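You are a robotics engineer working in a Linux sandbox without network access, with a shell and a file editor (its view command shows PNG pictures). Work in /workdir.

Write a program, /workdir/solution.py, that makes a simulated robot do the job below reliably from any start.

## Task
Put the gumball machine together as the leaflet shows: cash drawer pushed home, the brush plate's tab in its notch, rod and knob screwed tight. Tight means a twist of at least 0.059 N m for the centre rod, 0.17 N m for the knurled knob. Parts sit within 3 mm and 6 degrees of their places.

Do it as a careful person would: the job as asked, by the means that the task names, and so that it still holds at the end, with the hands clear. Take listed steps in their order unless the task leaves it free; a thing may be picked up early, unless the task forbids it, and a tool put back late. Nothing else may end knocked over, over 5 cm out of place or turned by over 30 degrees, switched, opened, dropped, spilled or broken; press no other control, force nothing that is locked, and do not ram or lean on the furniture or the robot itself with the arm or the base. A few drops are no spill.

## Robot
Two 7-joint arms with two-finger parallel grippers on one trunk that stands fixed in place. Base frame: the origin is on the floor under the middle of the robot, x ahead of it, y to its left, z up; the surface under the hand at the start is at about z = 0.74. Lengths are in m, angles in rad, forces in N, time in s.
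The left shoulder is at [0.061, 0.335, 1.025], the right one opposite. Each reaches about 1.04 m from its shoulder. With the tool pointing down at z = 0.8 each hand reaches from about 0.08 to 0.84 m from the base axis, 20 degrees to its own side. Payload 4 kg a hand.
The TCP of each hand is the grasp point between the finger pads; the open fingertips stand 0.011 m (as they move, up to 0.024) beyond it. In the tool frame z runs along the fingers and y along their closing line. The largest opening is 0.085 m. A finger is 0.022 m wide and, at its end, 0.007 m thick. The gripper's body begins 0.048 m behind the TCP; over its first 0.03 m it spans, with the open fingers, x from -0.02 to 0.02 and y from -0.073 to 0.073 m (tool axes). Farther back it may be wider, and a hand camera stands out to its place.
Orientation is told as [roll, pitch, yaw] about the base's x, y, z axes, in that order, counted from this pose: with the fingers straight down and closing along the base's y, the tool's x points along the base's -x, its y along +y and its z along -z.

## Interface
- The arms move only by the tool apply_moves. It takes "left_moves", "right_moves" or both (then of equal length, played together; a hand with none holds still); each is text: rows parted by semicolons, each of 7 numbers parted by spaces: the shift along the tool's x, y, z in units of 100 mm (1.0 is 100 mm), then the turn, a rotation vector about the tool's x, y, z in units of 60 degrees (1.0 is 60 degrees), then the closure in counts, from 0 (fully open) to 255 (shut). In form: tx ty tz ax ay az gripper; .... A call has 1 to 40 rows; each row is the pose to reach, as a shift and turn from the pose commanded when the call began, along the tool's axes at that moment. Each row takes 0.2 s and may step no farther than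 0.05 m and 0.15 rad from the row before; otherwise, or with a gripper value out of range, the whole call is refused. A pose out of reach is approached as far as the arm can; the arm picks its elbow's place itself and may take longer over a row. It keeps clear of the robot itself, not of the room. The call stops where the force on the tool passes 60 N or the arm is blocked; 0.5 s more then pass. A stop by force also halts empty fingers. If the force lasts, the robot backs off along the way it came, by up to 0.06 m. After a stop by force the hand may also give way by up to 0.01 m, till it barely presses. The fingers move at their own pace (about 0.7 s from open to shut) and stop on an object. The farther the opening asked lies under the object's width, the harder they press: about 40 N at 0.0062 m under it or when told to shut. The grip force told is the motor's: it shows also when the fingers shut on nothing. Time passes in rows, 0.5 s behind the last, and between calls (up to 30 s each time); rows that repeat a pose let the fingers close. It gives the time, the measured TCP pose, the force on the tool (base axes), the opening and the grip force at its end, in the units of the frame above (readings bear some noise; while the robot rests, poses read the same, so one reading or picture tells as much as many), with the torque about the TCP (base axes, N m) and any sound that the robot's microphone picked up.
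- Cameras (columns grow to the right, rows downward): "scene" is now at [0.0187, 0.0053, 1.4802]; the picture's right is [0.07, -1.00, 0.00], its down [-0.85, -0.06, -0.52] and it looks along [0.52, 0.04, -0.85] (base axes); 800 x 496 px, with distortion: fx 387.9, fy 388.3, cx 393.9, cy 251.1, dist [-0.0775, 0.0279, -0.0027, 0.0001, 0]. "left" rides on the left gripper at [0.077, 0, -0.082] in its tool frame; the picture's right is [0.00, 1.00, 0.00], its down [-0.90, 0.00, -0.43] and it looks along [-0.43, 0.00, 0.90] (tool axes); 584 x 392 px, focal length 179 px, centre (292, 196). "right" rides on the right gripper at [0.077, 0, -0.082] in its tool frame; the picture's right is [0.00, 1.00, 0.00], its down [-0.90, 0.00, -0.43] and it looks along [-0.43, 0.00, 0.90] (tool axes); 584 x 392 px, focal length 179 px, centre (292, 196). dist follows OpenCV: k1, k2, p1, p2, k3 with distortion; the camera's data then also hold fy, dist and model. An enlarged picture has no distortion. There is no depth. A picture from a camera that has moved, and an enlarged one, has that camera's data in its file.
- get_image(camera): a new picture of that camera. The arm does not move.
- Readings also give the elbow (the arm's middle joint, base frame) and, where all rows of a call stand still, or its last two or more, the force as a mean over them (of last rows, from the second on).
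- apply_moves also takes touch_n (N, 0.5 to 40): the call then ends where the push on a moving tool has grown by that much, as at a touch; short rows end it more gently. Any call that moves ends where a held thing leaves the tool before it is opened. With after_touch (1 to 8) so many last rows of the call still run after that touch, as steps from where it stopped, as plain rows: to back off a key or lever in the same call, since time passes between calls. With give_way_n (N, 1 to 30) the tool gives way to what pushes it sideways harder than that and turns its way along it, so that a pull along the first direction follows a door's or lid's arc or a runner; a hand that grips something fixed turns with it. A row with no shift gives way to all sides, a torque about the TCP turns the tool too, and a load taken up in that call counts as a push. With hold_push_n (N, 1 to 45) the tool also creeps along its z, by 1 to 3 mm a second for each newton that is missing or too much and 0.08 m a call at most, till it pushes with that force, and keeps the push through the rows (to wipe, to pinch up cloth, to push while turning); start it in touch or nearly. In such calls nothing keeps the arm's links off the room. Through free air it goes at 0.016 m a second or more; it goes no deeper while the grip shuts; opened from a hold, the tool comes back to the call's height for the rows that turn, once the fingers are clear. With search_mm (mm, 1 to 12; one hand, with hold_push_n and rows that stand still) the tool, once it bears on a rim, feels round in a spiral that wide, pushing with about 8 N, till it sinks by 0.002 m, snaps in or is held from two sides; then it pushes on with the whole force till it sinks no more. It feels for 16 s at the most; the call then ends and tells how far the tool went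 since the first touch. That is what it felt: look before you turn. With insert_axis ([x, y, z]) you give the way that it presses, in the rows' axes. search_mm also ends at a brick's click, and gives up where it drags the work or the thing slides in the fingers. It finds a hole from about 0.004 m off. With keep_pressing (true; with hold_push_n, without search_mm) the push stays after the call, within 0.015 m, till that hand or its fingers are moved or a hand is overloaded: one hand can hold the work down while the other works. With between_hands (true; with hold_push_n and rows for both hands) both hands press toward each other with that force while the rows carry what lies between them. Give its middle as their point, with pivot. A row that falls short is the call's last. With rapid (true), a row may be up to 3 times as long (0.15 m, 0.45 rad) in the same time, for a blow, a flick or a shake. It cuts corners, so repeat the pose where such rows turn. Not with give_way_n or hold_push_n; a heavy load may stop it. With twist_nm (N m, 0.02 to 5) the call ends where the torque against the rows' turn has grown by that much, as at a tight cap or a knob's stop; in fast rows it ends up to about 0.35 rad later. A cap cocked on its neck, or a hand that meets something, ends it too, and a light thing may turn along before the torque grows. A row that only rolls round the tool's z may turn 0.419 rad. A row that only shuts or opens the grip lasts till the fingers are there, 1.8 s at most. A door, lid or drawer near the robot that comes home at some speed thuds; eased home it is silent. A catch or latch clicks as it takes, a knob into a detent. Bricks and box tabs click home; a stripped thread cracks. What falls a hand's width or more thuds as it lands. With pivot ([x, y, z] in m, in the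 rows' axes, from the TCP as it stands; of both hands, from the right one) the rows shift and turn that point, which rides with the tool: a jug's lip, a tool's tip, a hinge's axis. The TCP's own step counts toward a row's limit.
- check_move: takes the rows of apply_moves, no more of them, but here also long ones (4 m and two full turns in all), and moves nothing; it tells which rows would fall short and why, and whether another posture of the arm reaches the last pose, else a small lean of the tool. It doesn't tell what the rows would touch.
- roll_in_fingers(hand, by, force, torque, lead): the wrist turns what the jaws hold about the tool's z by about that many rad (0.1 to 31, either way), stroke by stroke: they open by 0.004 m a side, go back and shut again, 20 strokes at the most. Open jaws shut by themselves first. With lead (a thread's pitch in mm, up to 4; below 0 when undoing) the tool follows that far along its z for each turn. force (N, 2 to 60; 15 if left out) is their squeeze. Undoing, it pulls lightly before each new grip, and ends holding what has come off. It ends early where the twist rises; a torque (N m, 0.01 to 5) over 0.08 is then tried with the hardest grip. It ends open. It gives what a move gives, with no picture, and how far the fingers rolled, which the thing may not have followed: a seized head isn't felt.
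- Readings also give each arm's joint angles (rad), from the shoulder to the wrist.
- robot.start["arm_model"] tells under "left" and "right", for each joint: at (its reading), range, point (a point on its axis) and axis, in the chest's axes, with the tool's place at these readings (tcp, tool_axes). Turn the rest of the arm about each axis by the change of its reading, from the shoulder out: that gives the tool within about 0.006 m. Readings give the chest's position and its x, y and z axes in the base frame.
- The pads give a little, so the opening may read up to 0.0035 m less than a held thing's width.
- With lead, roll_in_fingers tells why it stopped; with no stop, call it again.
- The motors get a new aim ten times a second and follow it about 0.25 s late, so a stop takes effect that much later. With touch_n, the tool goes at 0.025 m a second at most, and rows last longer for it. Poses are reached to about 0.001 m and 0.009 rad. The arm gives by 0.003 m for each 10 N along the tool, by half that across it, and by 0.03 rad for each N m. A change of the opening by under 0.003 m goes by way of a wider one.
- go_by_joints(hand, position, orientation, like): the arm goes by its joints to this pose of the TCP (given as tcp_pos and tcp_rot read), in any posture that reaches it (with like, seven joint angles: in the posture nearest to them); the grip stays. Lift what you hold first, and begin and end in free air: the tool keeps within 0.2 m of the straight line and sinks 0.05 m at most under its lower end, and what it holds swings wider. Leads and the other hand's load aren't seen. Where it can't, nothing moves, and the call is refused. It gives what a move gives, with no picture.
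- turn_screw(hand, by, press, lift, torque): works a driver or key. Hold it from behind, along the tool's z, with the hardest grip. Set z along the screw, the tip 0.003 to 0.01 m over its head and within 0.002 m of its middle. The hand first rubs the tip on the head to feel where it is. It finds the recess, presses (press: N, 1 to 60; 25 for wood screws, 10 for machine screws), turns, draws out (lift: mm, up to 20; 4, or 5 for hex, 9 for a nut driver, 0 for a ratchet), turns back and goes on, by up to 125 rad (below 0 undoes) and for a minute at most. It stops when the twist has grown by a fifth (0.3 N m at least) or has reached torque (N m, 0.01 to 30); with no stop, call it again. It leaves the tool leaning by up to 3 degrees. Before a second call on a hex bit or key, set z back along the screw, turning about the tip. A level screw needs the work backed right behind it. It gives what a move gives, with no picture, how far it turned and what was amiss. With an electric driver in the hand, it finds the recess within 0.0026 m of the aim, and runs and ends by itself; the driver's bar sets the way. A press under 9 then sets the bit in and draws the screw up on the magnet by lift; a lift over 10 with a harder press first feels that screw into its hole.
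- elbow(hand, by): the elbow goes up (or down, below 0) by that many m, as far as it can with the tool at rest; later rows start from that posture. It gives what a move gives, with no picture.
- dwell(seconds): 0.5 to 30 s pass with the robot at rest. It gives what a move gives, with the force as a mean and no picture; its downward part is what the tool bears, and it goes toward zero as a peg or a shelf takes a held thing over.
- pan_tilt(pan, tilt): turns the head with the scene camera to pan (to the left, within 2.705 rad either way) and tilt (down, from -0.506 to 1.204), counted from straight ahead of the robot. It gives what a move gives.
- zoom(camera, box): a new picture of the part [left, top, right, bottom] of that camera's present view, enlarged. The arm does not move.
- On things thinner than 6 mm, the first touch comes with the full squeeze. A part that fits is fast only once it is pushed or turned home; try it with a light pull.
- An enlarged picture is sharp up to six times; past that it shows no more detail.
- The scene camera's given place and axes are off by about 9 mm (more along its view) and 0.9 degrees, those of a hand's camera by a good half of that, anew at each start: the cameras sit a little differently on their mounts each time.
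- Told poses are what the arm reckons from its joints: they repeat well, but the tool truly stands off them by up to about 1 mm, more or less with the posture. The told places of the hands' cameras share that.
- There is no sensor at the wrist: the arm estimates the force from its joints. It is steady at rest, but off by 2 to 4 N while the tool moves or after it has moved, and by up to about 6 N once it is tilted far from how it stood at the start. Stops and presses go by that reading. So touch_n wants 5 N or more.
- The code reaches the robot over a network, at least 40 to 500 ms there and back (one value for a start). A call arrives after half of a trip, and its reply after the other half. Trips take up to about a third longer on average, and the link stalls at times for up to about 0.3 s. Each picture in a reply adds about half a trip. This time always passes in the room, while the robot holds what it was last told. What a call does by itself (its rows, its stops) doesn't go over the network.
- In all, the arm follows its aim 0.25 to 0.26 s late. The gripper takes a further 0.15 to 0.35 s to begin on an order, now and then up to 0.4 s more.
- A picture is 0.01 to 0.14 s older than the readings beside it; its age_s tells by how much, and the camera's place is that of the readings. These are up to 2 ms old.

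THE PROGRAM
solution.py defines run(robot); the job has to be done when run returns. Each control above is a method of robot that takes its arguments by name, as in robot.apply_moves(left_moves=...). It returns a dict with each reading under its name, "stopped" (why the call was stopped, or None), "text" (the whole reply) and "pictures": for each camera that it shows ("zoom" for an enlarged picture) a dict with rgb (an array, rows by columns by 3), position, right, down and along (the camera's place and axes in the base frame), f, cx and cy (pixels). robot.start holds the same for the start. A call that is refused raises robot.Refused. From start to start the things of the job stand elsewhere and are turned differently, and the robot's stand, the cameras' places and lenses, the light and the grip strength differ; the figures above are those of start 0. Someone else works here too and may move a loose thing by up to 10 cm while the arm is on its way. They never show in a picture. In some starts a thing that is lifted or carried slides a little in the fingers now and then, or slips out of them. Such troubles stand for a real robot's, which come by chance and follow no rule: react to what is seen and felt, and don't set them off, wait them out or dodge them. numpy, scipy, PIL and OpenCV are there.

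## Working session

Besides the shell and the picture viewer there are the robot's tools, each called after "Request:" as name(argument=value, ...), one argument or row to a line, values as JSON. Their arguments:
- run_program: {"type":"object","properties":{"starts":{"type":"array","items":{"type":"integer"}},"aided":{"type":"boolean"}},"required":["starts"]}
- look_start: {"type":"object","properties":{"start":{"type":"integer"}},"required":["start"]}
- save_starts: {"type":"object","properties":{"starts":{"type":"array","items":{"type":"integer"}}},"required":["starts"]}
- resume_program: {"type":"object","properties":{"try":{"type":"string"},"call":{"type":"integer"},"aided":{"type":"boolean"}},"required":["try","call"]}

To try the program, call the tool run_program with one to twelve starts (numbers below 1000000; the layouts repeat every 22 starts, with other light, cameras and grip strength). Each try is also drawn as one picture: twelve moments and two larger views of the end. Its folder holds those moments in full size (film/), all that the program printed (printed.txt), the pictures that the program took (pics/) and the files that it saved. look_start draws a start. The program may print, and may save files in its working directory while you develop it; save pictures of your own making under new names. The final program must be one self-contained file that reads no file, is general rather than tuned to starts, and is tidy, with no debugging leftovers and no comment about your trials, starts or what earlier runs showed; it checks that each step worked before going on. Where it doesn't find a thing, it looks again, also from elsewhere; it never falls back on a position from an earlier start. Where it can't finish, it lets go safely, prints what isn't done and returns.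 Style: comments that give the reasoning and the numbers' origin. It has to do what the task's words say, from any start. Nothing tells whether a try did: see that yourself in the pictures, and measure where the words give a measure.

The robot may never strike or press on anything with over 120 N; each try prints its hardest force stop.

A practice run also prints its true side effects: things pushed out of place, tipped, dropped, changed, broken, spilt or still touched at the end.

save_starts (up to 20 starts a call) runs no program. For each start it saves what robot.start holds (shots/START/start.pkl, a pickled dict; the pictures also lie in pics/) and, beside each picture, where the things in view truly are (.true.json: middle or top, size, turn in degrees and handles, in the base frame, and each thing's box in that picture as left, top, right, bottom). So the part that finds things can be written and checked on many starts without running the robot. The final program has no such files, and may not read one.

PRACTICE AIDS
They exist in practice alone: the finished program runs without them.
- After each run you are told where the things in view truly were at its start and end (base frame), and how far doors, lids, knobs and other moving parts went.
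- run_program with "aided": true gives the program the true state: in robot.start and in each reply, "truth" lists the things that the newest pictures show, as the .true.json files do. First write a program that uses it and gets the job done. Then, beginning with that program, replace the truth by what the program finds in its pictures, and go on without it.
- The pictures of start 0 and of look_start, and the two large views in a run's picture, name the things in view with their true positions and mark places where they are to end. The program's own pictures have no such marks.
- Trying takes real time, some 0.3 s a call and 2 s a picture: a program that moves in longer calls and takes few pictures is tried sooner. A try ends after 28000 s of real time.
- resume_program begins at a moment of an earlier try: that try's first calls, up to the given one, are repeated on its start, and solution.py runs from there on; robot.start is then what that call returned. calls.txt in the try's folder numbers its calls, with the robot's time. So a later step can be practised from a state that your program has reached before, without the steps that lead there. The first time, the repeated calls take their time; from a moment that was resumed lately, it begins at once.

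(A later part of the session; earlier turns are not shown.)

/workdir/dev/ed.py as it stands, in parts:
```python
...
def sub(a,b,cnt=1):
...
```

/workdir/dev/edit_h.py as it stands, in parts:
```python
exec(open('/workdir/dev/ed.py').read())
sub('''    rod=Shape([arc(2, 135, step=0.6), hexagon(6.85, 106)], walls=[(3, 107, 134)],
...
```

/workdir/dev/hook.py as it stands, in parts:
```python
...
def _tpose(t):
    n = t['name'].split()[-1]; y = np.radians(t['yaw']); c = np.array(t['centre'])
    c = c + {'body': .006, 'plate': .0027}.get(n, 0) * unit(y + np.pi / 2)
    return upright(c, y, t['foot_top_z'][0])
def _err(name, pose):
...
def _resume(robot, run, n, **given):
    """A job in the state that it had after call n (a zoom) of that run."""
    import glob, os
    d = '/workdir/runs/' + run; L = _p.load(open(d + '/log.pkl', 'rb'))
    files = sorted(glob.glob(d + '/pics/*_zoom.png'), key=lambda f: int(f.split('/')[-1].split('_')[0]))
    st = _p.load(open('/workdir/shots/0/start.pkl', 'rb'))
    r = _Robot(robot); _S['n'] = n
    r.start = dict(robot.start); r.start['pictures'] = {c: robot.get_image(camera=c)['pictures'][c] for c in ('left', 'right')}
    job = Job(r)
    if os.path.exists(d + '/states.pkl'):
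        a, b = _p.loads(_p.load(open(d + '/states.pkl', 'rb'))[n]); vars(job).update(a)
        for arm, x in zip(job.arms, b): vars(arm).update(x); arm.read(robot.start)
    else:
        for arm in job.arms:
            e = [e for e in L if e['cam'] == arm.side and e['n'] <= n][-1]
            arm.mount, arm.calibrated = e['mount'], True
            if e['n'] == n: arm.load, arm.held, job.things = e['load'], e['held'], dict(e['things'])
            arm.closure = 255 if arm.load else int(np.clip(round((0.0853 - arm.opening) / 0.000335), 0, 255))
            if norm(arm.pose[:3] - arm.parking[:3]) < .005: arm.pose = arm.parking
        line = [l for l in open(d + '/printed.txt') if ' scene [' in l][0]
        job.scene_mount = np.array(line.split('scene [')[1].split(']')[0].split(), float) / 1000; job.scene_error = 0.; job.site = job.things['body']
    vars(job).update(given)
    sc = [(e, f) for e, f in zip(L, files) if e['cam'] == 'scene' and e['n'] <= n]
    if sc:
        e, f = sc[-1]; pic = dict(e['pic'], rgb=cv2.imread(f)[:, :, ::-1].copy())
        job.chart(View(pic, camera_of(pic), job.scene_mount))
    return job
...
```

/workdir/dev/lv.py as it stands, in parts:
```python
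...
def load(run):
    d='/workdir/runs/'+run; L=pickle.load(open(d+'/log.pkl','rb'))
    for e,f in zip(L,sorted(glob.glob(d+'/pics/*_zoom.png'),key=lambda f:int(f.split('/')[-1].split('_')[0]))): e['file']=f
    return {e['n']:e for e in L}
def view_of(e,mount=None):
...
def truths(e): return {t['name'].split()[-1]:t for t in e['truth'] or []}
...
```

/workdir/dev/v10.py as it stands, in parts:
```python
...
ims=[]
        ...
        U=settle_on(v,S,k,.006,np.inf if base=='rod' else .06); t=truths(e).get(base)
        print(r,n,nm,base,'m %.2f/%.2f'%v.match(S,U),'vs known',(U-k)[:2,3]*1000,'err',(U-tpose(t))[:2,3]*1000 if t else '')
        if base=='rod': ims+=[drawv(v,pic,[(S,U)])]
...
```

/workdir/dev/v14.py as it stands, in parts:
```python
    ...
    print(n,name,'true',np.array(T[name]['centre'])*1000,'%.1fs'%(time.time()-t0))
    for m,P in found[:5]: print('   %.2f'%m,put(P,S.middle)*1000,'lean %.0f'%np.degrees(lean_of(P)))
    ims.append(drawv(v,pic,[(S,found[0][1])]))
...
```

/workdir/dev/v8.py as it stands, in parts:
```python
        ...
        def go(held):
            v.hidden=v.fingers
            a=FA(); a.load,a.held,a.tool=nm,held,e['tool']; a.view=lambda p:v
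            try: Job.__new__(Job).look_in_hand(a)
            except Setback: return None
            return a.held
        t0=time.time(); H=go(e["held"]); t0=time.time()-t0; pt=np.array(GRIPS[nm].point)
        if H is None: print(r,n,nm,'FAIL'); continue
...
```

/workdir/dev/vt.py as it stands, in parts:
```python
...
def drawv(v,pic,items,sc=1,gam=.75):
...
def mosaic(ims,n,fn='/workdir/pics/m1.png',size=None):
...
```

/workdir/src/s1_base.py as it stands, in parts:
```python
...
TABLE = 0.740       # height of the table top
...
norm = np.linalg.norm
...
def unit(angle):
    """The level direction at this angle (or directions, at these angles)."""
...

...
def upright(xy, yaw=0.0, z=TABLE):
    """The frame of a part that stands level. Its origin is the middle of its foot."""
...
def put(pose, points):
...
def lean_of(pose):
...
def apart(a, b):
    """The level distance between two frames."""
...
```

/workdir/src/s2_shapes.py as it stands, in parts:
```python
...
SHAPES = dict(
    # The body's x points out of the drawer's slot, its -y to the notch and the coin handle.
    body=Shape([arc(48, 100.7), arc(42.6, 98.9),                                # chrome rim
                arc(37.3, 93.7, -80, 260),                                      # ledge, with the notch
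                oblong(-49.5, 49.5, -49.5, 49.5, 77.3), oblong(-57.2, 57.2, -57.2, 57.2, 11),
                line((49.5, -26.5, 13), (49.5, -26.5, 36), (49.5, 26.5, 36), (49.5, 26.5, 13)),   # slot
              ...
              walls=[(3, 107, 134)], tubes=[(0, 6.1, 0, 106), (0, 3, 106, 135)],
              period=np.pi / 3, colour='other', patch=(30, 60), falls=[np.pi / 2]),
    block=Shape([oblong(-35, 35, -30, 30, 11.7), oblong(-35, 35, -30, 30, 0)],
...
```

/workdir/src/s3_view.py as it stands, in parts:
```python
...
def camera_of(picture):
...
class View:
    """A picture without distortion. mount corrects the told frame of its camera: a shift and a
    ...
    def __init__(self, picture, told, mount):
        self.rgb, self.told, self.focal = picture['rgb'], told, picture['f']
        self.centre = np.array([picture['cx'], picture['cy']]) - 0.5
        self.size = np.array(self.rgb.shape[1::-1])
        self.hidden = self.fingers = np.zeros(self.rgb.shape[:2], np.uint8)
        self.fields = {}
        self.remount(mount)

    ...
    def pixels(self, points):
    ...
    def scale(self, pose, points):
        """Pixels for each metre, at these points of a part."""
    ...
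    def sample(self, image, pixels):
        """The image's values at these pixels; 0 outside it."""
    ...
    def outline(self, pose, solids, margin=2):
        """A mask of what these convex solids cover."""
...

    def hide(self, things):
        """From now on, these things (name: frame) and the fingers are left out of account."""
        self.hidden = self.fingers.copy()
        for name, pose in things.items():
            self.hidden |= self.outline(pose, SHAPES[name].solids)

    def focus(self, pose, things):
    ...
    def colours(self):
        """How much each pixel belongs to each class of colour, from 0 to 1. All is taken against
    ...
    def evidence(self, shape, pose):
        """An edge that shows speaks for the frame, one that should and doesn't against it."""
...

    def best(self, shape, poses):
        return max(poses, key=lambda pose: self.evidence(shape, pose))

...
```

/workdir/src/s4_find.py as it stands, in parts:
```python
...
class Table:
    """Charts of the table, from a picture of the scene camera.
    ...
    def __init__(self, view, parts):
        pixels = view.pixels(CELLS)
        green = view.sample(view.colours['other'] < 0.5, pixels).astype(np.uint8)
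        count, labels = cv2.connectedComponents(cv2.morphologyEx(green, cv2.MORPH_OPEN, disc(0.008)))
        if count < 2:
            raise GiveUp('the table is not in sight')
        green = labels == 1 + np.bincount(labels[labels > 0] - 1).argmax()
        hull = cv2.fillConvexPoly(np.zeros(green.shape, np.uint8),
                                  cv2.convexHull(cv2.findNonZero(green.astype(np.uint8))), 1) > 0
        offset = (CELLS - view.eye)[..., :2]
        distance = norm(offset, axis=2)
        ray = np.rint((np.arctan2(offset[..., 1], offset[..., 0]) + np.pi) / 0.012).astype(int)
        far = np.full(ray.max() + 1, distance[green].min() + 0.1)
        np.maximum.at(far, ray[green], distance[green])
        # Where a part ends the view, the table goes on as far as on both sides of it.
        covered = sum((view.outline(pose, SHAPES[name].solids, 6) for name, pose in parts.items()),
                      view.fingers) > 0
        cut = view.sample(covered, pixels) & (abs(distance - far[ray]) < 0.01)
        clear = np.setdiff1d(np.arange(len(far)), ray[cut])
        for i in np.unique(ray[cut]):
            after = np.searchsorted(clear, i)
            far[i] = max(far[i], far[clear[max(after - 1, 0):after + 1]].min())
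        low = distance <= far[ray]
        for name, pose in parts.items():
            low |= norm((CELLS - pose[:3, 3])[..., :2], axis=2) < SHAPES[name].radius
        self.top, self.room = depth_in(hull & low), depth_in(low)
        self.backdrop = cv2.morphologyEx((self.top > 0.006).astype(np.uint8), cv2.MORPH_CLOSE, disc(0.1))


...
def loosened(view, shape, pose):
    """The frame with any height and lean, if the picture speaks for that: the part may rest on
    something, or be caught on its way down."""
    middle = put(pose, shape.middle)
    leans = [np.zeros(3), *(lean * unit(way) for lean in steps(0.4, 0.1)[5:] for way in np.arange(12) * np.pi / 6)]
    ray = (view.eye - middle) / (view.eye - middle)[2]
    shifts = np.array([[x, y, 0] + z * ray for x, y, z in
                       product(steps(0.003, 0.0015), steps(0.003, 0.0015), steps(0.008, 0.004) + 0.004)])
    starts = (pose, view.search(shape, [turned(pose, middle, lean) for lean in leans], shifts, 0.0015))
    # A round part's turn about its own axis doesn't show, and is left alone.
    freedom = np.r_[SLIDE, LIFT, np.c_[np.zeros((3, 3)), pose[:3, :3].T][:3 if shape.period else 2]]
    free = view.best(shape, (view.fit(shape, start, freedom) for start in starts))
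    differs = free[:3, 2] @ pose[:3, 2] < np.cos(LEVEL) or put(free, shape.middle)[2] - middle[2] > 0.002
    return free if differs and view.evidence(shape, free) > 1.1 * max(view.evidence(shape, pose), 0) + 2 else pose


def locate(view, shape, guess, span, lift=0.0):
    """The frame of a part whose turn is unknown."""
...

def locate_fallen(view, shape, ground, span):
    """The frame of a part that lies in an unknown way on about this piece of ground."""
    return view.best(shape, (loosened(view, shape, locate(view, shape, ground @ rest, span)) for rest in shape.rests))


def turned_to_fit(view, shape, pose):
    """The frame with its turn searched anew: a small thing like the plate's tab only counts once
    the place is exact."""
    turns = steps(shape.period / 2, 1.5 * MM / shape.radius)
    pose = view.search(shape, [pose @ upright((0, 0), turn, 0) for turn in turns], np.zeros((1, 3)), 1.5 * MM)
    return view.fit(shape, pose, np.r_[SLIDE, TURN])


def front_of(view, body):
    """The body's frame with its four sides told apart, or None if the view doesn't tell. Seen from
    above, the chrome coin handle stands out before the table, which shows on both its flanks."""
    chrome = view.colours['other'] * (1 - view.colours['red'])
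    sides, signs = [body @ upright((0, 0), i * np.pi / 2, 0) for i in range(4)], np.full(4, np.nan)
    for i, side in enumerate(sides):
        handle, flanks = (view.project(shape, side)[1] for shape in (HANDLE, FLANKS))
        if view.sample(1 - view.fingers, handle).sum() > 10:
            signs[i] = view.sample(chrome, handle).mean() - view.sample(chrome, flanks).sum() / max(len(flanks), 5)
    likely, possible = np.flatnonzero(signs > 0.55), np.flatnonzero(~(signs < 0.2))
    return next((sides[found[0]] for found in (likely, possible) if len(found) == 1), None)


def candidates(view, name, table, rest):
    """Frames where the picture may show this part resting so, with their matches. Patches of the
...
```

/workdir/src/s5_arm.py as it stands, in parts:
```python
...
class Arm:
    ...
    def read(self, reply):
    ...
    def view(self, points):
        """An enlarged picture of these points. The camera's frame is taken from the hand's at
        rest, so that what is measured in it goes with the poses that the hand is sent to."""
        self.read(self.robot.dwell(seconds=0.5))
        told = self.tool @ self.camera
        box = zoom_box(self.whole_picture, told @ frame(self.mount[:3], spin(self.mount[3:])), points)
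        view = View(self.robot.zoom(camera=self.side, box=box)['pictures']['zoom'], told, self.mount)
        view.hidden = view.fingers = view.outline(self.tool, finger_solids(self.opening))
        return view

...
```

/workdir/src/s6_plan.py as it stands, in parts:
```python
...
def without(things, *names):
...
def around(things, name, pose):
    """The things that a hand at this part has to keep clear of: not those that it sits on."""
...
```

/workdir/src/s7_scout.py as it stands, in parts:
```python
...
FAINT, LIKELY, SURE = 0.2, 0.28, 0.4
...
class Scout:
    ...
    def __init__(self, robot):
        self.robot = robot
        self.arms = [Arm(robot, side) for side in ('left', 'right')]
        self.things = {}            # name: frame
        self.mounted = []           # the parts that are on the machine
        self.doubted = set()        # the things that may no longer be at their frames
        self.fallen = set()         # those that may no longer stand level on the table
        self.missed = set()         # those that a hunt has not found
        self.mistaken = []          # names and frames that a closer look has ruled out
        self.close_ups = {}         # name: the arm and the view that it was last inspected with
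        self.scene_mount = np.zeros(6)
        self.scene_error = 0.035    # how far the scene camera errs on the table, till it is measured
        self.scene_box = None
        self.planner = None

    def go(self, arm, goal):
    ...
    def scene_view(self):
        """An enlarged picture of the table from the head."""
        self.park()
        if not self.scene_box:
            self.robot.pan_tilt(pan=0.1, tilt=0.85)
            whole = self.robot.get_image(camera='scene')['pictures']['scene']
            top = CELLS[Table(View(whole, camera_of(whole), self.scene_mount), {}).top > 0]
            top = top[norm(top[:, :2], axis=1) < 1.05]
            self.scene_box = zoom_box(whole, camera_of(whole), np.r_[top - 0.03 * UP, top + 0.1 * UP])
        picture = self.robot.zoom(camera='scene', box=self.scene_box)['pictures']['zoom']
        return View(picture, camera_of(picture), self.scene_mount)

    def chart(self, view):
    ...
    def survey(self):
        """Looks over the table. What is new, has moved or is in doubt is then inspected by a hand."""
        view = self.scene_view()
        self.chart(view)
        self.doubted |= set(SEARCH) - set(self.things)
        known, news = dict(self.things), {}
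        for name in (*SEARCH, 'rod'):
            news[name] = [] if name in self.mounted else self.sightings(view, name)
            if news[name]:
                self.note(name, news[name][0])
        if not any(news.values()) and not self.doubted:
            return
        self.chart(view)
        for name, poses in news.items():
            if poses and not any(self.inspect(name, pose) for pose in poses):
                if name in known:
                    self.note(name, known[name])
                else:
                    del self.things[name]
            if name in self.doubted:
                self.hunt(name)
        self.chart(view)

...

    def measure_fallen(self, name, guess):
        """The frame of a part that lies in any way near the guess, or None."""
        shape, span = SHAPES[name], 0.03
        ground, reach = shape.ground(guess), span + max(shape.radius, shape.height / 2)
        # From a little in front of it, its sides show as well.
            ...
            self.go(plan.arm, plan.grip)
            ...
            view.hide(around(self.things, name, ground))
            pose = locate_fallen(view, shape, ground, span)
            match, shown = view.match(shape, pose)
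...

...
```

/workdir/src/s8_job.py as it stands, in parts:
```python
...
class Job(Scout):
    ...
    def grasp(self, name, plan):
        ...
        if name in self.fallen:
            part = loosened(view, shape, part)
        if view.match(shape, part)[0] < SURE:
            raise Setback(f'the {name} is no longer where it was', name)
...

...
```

```bash
cd /workdir; for s in 28 30 31 33; do echo == $s; grep -E "Trying|MOVED|DOUBT|HUNT|ASIDE|SLIDE|PUT|!|  fallen|calibrated|Trace|MISHAP" runs/030_start$s/printed.txt | cut -c1-170 | head -22; grep "scene \[" runs/030_start$s/printed.txt | cut -c1-60; done; python3 - <<'EOF'
exec(open('/workdir/dev/lv.py').read())
for s in (28,30,31,33):
    L=load('030_start%d'%s)
    print(s,[(n,e['cam'][0]) for n,e in L.items() if 'rod' in truths(e) and truths(e)['rod']['centre'][2]<.81 and n>150])
EOF
```

```text
== 28
[55 138s] calibrated left [-3.3 -3.8 -1.5  5.6  1.4 -7.6]
[75 199s] calibrated right [-3.8 -2.4  0.9  3.8 -1.7 -4.9]
[78 207s] ASIDE wheel
[124 329s]   MOVED drawer [ 17. -20.   0.] yaw 0.0 tilt 0
[187 471s] FORCED MISHAP rod
Trying again: forced.
[187 471s] DOUBT rod dropped from [ 584.6 -293.7  747.9]
[191 481s] HUNT block
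[197 498s]   fallen rod mid [834.1 440.6 760.3] lean 100.5 true [ 548. -237.  746.] 90
[197 498s] ASIDE rod
Trying again: no hand can take the rod to a free place.
[197 498s] DOUBT rod 
[202 512s]   fallen rod None true [ 548. -237.  746.] 90
[206 523s]   fallen rod None true [ 548. -237.  746.] 90
[209 528s]   fallen rod mid [857.  175.4 744.7] lean 81.5 true [ 548. -237.  746.] 90
[209 528s] ASIDE rod
Trying again: no hand can take the rod to a free place.
[209 528s] DOUBT rod 
[214 542s]   fallen rod mid [821.8 425.7 760.9] lean 95.5 true [ 548. -237.  746.] 90
[214 542s] ASIDE rod
Trying again: no hand can take the rod to a free place.
[214 542s] DOUBT rod 
[77 207s] scene [ -3.6   3.6   3.9 -14.5  -4.5  -3.7] | body
== 30
[53 115s] calibrated left [-4.3  1.3  2.3 -5.5 -3.2 -6.2]
[70 164s] calibrated right [  2.5   0.6   0.4  -4.8  -0.4 -17.3]
[74 170s] ASIDE drawer
[118 263s]   MOVED drawer [27. -7.  0.] yaw -1.0 tilt 0
[181 379s] FORCED MISHAP rod
Trying again: forced.
[181 379s] DOUBT rod dropped from [ 748.6 -133.2  747.9]
[185 388s] HUNT block
[191 399s]   fallen rod mid [692.1 -92.9 745.3] lean 92.8 true [693. -92. 746.] 90
[191 399s] ASIDE rod
[206 436s] DOUBT rod dropped from [580. -40. 740.]
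[211 450s]   fallen rod None true [579. -40. 807.] 0
[214 456s]   fallen rod None true [579. -40. 807.] 0
[217 465s]   fallen rod mid [946.4 455.8 762.2] lean 93.6 true [579. -40. 807.] 0
[217 465s] ASIDE rod
Trying again: no hand can take the rod to a free place.
[217 465s] DOUBT rod 
[222 477s]   fallen rod None true [579. -40. 807.] 0
[225 483s]   fallen rod None true [579. -40. 807.] 0
[228 489s]   fallen rod None true [579. -40. 807.] 0
[228 489s] HUNT rod
[231 494s]   fallen rod None true [579. -40. 807.] 0
[72 170s] scene [-10.6   8.3  11.4  -1.7 -18.5  -7.6] | body
== 31
[55 122s] calibrated left [-1.4  3.1 -5.9  4.5  0.4 -0.5]
[75 172s] calibrated right [-2.9  0.9 13.5  8.5  8.1  3.7]
[107 241s]   MOVED drawer [11. 26.  0.] yaw 2.0 tilt 0
[171 363s] FORCED MISHAP rod
Trying again: forced.
[171 363s] DOUBT rod dropped from [ 616.4 -220.2  748. ]
[175 374s] HUNT block
[182 392s]   fallen rod mid [ 892.7 -246.   753.2] lean 70.5 true [ 548. -209.  746.] 90
[182 392s] ASIDE rod
Trying again: no hand can take the rod to a free place.
[182 392s] DOUBT rod 
[187 404s]   fallen rod mid [ 892.8 -245.5  754.1] lean 81.6 true [ 548. -209.  746.] 90
[187 404s] ASIDE rod
Trying again: no hand can take the rod to a free place.
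[187 404s] DOUBT rod 
[192 415s]   fallen rod mid [ 882.4 -243.6  781.8] lean 101.0 true [ 548. -209.  746.] 90
[192 415s] ASIDE rod
Trying again: no hand can take the rod to a free place.
[192 415s] DOUBT rod 
[197 427s]   fallen rod mid [ 895.2 -247.   737.1] lean 83.8 true [ 548. -209.  746.] 90
[197 427s] ASIDE rod
Trying again: no hand can take the rod to a free place.
[77 179s] scene [ -1.6  -6.2  -2.9   0.8 -14.6  15.6] | body
== 33
[55 133s] calibrated left [-2.   4.  -0.4 -0.9  0.8  5.8]
[78 196s] calibrated right [  2.6  -4.5  -3.2 -10.2   4.4  -1.5]
[81 202s] SLIDE [-40.   0.]
[131 313s]   MOVED drawer [-13.  23.   1.] yaw 0.0 tilt 0
[195 444s] FORCED MISHAP rod
Trying again: forced.
[195 444s] DOUBT rod dropped from [625.2 137.2 748.7]
[199 452s] HUNT block
[205 465s]   fallen rod mid [825.  188.8 732.5] lean 83.4 true [646.  73. 746.] 90
[205 465s] ASIDE rod
Trying again: no hand can take the rod to a free place.
[205 465s] DOUBT rod 
[210 478s]   fallen rod mid [822.6 187.1 746.1] lean 90.0 true [646.  73. 746.] 90
[210 478s] ASIDE rod
Trying again: no hand can take the rod to a free place.
[210 478s] DOUBT rod 
[215 490s]   fallen rod mid [822.7 187.5 746.1] lean 90.0 true [646.  73. 746.] 90
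[215 490s] ASIDE rod
Trying again: no hand can take the rod to a free place.
[215 490s] DOUBT rod 
[220 503s]   fallen rod mid [828.3 -99.7 741.7] lean 94.9 true [646.  73. 746.] 90
[220 503s] ASIDE rod
[80 202s] scene [  7.8  -6.8  13.1 -17.2  15.7   0. ] | body
28 [(191, 's'), (194, 'l'), (197, 'l'), (199, 's'), (202, 'r'), (206, 'l'), (209, 'l'), (211, 's'), (214, 'l'), (216, 's'), (219, 'l'), (223, 'r'), (225, 's'), (228, 'l'), (232, 'r'), (236, 'l'), (239, 'l'), (241, 's'), (244, 'r'), (246, 's'), (249, 'l'), (253, 'r'), (255, 's'), (258, 'l'), (260, 's'), (263, 'l'), (265, 's'), (268, 'l'), (270, 's'), (273, 'r'), (277, 'l'), (280, 'l'), (282, 's'), (285, 'l'), (289, 'r'), (291, 's'), (294, 'l'), (296, 's'), (299, 'l')]
30 [(185, 's'), (188, 'l'), (191, 'l'), (195, 'l'), (208, 's'), (211, 'l'), (214, 'l'), (217, 'l'), (219, 's'), (222, 'l'), (225, 'l'), (228, 'l'), (231, 'l'), (234, 'l'), (237, 'l'), (240, 'l'), (243, 'l'), (245, 's'), (248, 'l'), (251, 'l'), (254, 'l'), (256, 's'), (259, 'l'), (262, 'l'), (265, 'l'), (267, 's'), (270, 'l'), (272, 's'), (275, 'l'), (277, 's'), (280, 'l'), (283, 'l'), (286, 'l'), (288, 's'), (291, 'l'), (293, 's'), (296, 'l'), (299, 'l'), (302, 'l'), (305, 'l'), (308, 'l'), (311, 'l'), (314, 'l'), (316, 's'), (319, 'l'), (322, 'l'), (325, 'l'), (328, 'l'), (330, 's'), (333, 'l'), (336, 'l'), (339, 'l'), (341, 's'), (344, 'l'), (346, 's'), (349, 'l'), (351, 's'), (354, 'l')]
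31 [(175, 's'), (178, 'l'), (182, 'r'), (184, 's'), (187, 'r'), (189, 's'), (192, 'r'), (194, 's'), (197, 'r'), (199, 's'), (202, 'r'), (204, 's'), (207, 'l'), (210, 'l'), (213, 'l'), (217, 'r'), (219, 's'), (222, 'r'), (224, 's'), (227, 'r'), (229, 's'), (232, 'r'), (236, 'l'), (239, 'l'), (241, 's'), (244, 'r'), (248, 'l'), (251, 'l'), (254, 'l'), (256, 's'), (259, 'r'), (263, 'l'), (266, 'l'), (269, 'l'), (273, 'r'), (276, 'r'), (279, 'r'), (282, 'r'), (285, 'r'), (288, 'r'), (290, 's'), (293, 'r'), (295, 's'), (298, 'r'), (300, 's'), (303, 'r')]
33 [(199, 's'), (202, 'l'), (205, 'l'), (207, 's'), (210, 'l'), (212, 's'), (215, 'l'), (217, 's'), (220, 'r'), (222, 's'), (225, 'l'), (227, 's'), (230, 'r'), (233, 'r'), (235, 's'), (238, 'r'), (240, 's'), (243, 'l'), (247, 'r'), (249, 's'), (252, 'l'), (254, 's'), (257, 'r'), (260, 'r'), (262, 's'), (265, 'l'), (267, 's'), (270, 'r'), (272, 's'), (275, 'l'), (277, 's'), (280, 'r'), (283, 'r')]
```

```bash
cd /workdir; cat > dev/v15.py <<'EOF'
exec(open('/workdir/dev/lv.py').read())
ims=[]
for s,n in ((28,191),(30,185),(31,175),(33,199),(30,208),(30,191),(30,195),(31,288),(30,211)):
    e=load('030_start%d'%s)[n]; v,pic=view_of(e)
    if e['cam']=='scene':
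        c=v.pixels(np.array(truths(e)['rod']['centre'])).astype(int); im=drawv(v,pic,[]); k=im.shape[1]/pic['rgb'].shape[1]; c=(c*k).astype(int); w=int(130*k); h=int(87*k)
        im=im[max(c[1]-h,0):c[1]+h,max(c[0]-w,0):c[0]+w].copy()
    else: im=drawv(v,pic,[(SHAPES[nm],T) for nm,m,T in e.get('fits',[])][:0])
    ims.append(im)
mosaic(ims,3,size=(584,392))
EOF
python3 dev/v15.py
```

```text
(no output)
```

View /workdir/pics/m1.png

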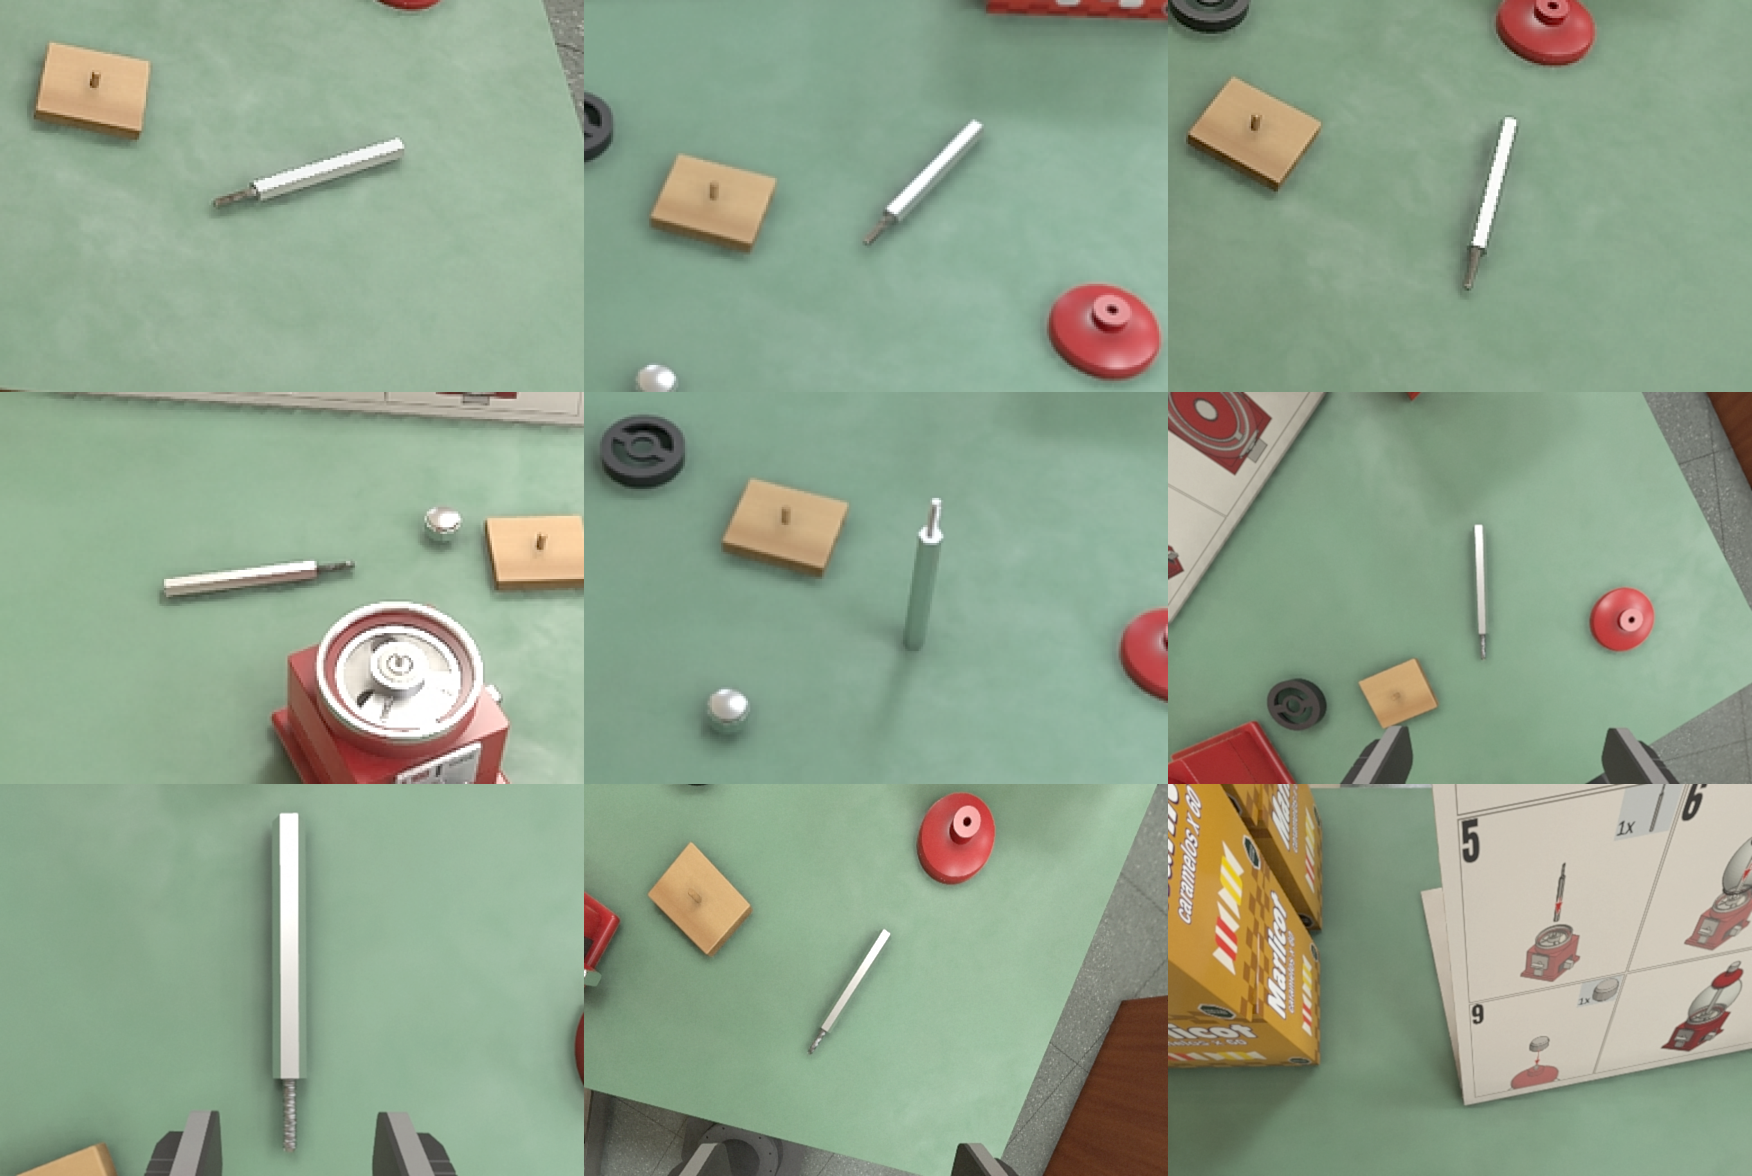

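```bash
cd /workdir; cat > /tmp/e.py <<'EOF'
exec(open('/workdir/dev/ed.py').read())
sub("""        self.hidden = self.fingers = np.zeros(self.rgb.shape[:2], np.uint8)
""","""        # blind: what is never of account in this view, such as the fingers. hidden: what isn't now.
        self.hidden = self.blind = np.zeros(self.rgb.shape[:2], np.uint8)
""")
sub("""        \"\"\"From now on, these things (name: frame) and the fingers are left out of account.\"\"\"
        self.hidden = self.fingers.copy()
        for name, pose in things.items():
            self.hidden |= self.outline(pose, SHAPES[name].solids)
""","""        \"\"\"From now on, these things (name: frame) are left out of account.\"\"\"
        self.hidden = self.blind | self.cover(things)
""")
sub("""    def hide(self, things):
""","""    def cover(self, things, margin=2):
        \"\"\"A mask of what these things (name: frame) cover.\"\"\"
        mask = np.zeros_like(self.hidden)
        for name, pose in things.items():
            mask |= self.outline(pose, SHAPES[name].solids, margin)
        return mask

    def hide(self, things):
""")
sub("""        covered = sum((view.outline(pose, SHAPES[name].solids, 6) for name, pose in parts.items()),
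                      view.fingers) > 0
        cut = view.sample(covered, pixels) & (abs(distance - far[ray]) < 0.01)
""","""        cut = view.sample(view.cover(parts, 6) > 0, pixels) & (abs(distance - far[ray]) < 0.01)
""")
sub("view.sample(1 - view.fingers, handle)","view.sample(1 - view.blind, handle)")
sub("view.hidden = view.fingers = view.outline","view.hidden = view.blind = view.outline")
sub("""    def best(self, shape, poses):
""","""    def bareness(self, shape, pose, others):
        \"\"\"The share of bare table in a band round the shape, where no other things cover it.\"\"\"
        inner, outer = (self.outline(pose, shape.solids, round(width * self.scale(pose, shape.hull)))
                        for width in (0.003, 0.009))
        band = outer > (inner | self.blind | self.cover(others, 6))
        return 1 - self.colours['other'][band].sum() / max(band.sum(), 1)

    def best(self, shape, poses):
""")
sub("""        self.scene_box = None
""","""        self.scene_box = None
        self.furnishings = 0        # a mask of all that the head sees but the table and the parts
""")
sub("""        return View(picture, camera_of(picture), self.scene_mount)
""","""        view = View(picture, camera_of(picture), self.scene_mount)
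        view.blind = view.blind | self.furnishings
        return view
""")
sub("""        if not any(news.values()) and not self.doubted:
            return
""","""        if not any(news.values()) and not self.doubted:
            # While all parts are accounted for, the rest can be told from them.
            rest = (view.colours['other'] > 0.5) & (view.cover(self.things, 8) == 0) & (not self.scene_error)
            self.furnishings = cv2.dilate(rest.astype(np.uint8), np.ones((7, 7), np.uint8))
            return
""")
sub("colour='other', patch=(30, 60)","colour='other', patch=(30, 115)")
sub("""    return free if differs and view.evidence(shape, free) > 1.1 * max(view.evidence(shape, pose), 0) + 2 else pose
""","""    sunk = shape.ground(free)[2, 3] < TABLE - 0.002
    better = view.evidence(shape, free) > 1.1 * max(view.evidence(shape, pose), 0) + 2
    return free if differs and better and not sunk else pose
""")
cut("def locate_fallen(","def turned_to_fit","")
cut("""            pose = locate_fallen(view, shape, ground, span)""","""        return None

    def hunt""","""            pose = view.best(shape, (self.propped(view, name, locate(view, shape, ground @ rest, span))
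                                     for rest in shape.rests))
            match, shown = view.match(shape, pose)
            # The straight edges of cartons and leaflet match a rod fairly well, but have no table round them.
            if match > SURE and shown > 0.4 and view.bareness(shape, pose, without(self.things, name)) > 0.75:
                return turned_to_fit(view, shape, pose) if name == 'plate' else pose
""")
sub("""    def measure_fallen(self, name, guess):
""","""    def propped(self, view, name, pose):
        \"\"\"The frame of a fallen part, with another lean if it has something to lean on.\"\"\"
        shape = SHAPES[name]
        ground = shape.ground(pose)
        reach = norm((put(pose, shape.hull) - ground[:3, 3])[:, :2], axis=1).max()
        if all(apart(ground, place) > reach + SHAPES[other].radius for other, place in without(self.things, name).items()):
            return pose
        return loosened(view, shape, pose)

    def measure_fallen(self, name, guess):
""")
sub("""            part = loosened(view, shape, part)
        if view""","""            part = self.propped(view, name, part)
        if view""")
EOF
python3 /tmp/e.py; sed -i 's/v\.fingers/v.blind/g' dev/lv.py dev/v8.py dev/v6.py dev/v10.py; grep -n "fingers" src/*.py | grep -v '"""\|#\|f.the\|Setback\|set_fingers' 
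cat > dev/v16.py <<'EOF'
exec(open('/workdir/dev/lv.py').read())
np.set_printoptions(precision=1,linewidth=220,suppress=True)
def tthings(e):
    T={}
    for k,t in truths(e).items():
        if k in SHAPES:
            y=np.radians(t['yaw']); c=np.array(t['centre'])+{'body':.006,'plate':.0027}.get(k,0)*unit(y+np.pi/2); T[k]=upright(c,y,t['foot_top_z'][0])
    return T
ims=[]
for s,n0,n in ((28,0,191),(30,0,185),(31,0,175),(33,0,199),(30,185,208)):
    d='030_start%d'%s; L=load(d); st=pickle.load(open('/workdir/runs/'+d+'/states.pkl','rb'))
    ref=max(k for k,e in L.items() if e['cam']=='scene' and k<(n0 or n))
    a0=pickle.loads(st[ref])[0]; a=pickle.loads(st[n])[0]
    v0,_=view_of(L[ref],a0['scene_mount'])
    rest=(v0.colours['other']>.5)&(v0.cover(a0['things'],8)==0); F=cv2.dilate(rest.astype(np.uint8),np.ones((7,7),np.uint8))
    v,pic=view_of(L[n],a['scene_mount']); v.blind=F; name='rod'; S=SHAPES[name]
    tab=Table(v,a['things']); v.hide(without(a['things'],name)); t0=time.time()
    found=sorted([x for rest in S.rests for x in candidates(v,name,tab,rest)],key=lambda x:-x[0])
    print(s,n,name,'true',np.array(truths(L[n])[name]['centre'])*1000,'%.1fs'%(time.time()-t0))
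    for m,P in found[:5]: print('   %.2f'%m,put(P,S.middle)*1000,'lean %.0f'%np.degrees(lean_of(P)))
    im=drawv(v,pic,[(S,found[0][1])]); k=cv2.resize(v.hidden,im.shape[1::-1])>0; im[k]//=2; ims.append(im)
mosaic(ims,2,size=(800,496))
for d,n in (('030_start30',191),('030_start30',195),('030_start31',288),('030_start30',217),('030_start31',182),('030_start31',293),('030_start33',210),('030_start33',220),('030_start28',197),('030_start28',209)):
    e=load(d)[n]; v,pic=view_of(e); S=SHAPES['rod']; g=upright(put(e['fits'][0][2],S.middle)+[.005,-.01,0]); v.hide(around(e['things'],'rod',g))
    P=v.best(S,[locate(v,S,g@r,.03) for r in S.rests]); t=truths(e)['rod']
    print(d,n,'m %.2f/%.2f'%v.match(S,P),'bare %.2f'%v.bareness(S,P,without(e['things'],'rod')),put(P,S.middle)*1000,'lean %.0f'%np.degrees(lean_of(P)),'dir %.1f'%np.degrees(np.arctan2(P[1,2],P[0,2])),'true',np.array(t['centre'])*1000,t['yaw'])
EOF
python3 dev/v16.py
```

```text
src/s1_base.py:7:          tenths of a millimetre: on the table, in the fingers and on the machine.
src/s5_arm.py:194:        reply = self.robot.roll_in_fingers(hand=self.side, by=angle, force=15, torque=torque,
src/s5_arm.py:199:        return reply['fingers rolled'], 'twist' in (reply['stopped'] or '')
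28 191 rod true [ 548. -237.  746.] 1.5s
   0.67 [ 547.5 -236.9  746.1] lean 90
   0.56 [ 545.2 -231.8  746.1] lean 90
   0.06 [ 710.1 -400.9  746.1] lean 90
   0.04 [415.8 -70.4 807.5] lean 0
   0.03 [ 464.4 -215.3  807.5] lean 0
30 185 rod true [693. -92. 746.] 1.3s
   0.58 [692.6 -91.3 746.1] lean 90
   0.58 [692.6 -91.3 746.1] lean 90
   0.55 [891.4 284.6 746.1] lean 90
   0.31 [729.  283.8 807.5] lean 0
   0.09 [634.  -88.9 807.5] lean 0
31 175 rod true [ 548. -209.  746.] 0.6s
   0.42 [ 547.5 -209.4  746.1] lean 90
   0.34 [ 494.2 -190.7  807.5] lean 0
33 199 rod true [646.  73. 746.] 1.5s
   0.73 [645.7  72.8 746.1] lean 90
   0.73 [645.7  72.8 746.1] lean 90
   0.32 [ 856.2 -206.1  746.1] lean 90
   0.06 [ 698.6 -104.7  807.5] lean 0
   0.04 [ 593.5 -295.6  807.5] lean 0
30 208 rod true [579. -40. 807.] 1.0s
   0.54 [578.9 -40.  807.5] lean 0
   0.54 [889.5 283.6 746.1] lean 90
   0.38 [629.1 -45.5 746.1] lean 90
   0.29 [722.9 282.3 807.5] lean 0
030_start30 191 m 0.45/1.00 bare 1.00 [693.3 -90.7 746.1] lean 90 dir 145.4 true [693. -92. 746.] -124.0
030_start30 195 m 0.57/1.00 bare 1.00 [695.3 -92.7 746.1] lean 90 dir -34.1 true [693. -92. 746.] -124.0
030_start31 288 m 0.39/1.00 bare 1.00 [ 549.8 -209.9  746.1] lean 90 dir -17.5 true [ 548. -209.  746.] 72.0
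030_start30 217 m 0.42/1.00 bare 0.00 [951.2 458.4 746.1] lean 90 dir 0.0 true [579. -40. 807.] 118.0
030_start31 182 m 0.40/1.00 bare 0.13 [ 892.3 -246.1  746.1] lean 90 dir 2.1 true [ 548. -209.  746.] 72.0
030_start31 293 m 0.37/1.00 bare 0.13 [ 893.4 -243.4  746.1] lean 90 dir 5.4 true [ 548. -209.  746.] 72.0
030_start33 210 m 0.35/1.00 bare 0.45 [823.1 146.7 746.1] lean 90 dir -88.5 true [646.  73. 746.] 15.0
030_start33 220 m 0.38/1.00 bare 0.52 [824.5 -98.5 746.1] lean 90 dir -89.4 true [646.  73. 746.] 15.0
030_start28 197 m 0.29/1.00 bare 0.03 [835.5 461.7 746.1] lean 90 dir -89.2 true [ 548. -237.  746.] -156.0
030_start28 209 m 0.38/1.00 bare 0.00 [858.  174.8 746.1] lean 90 dir -91.0 true [ 548. -237.  746.] -156.0
```

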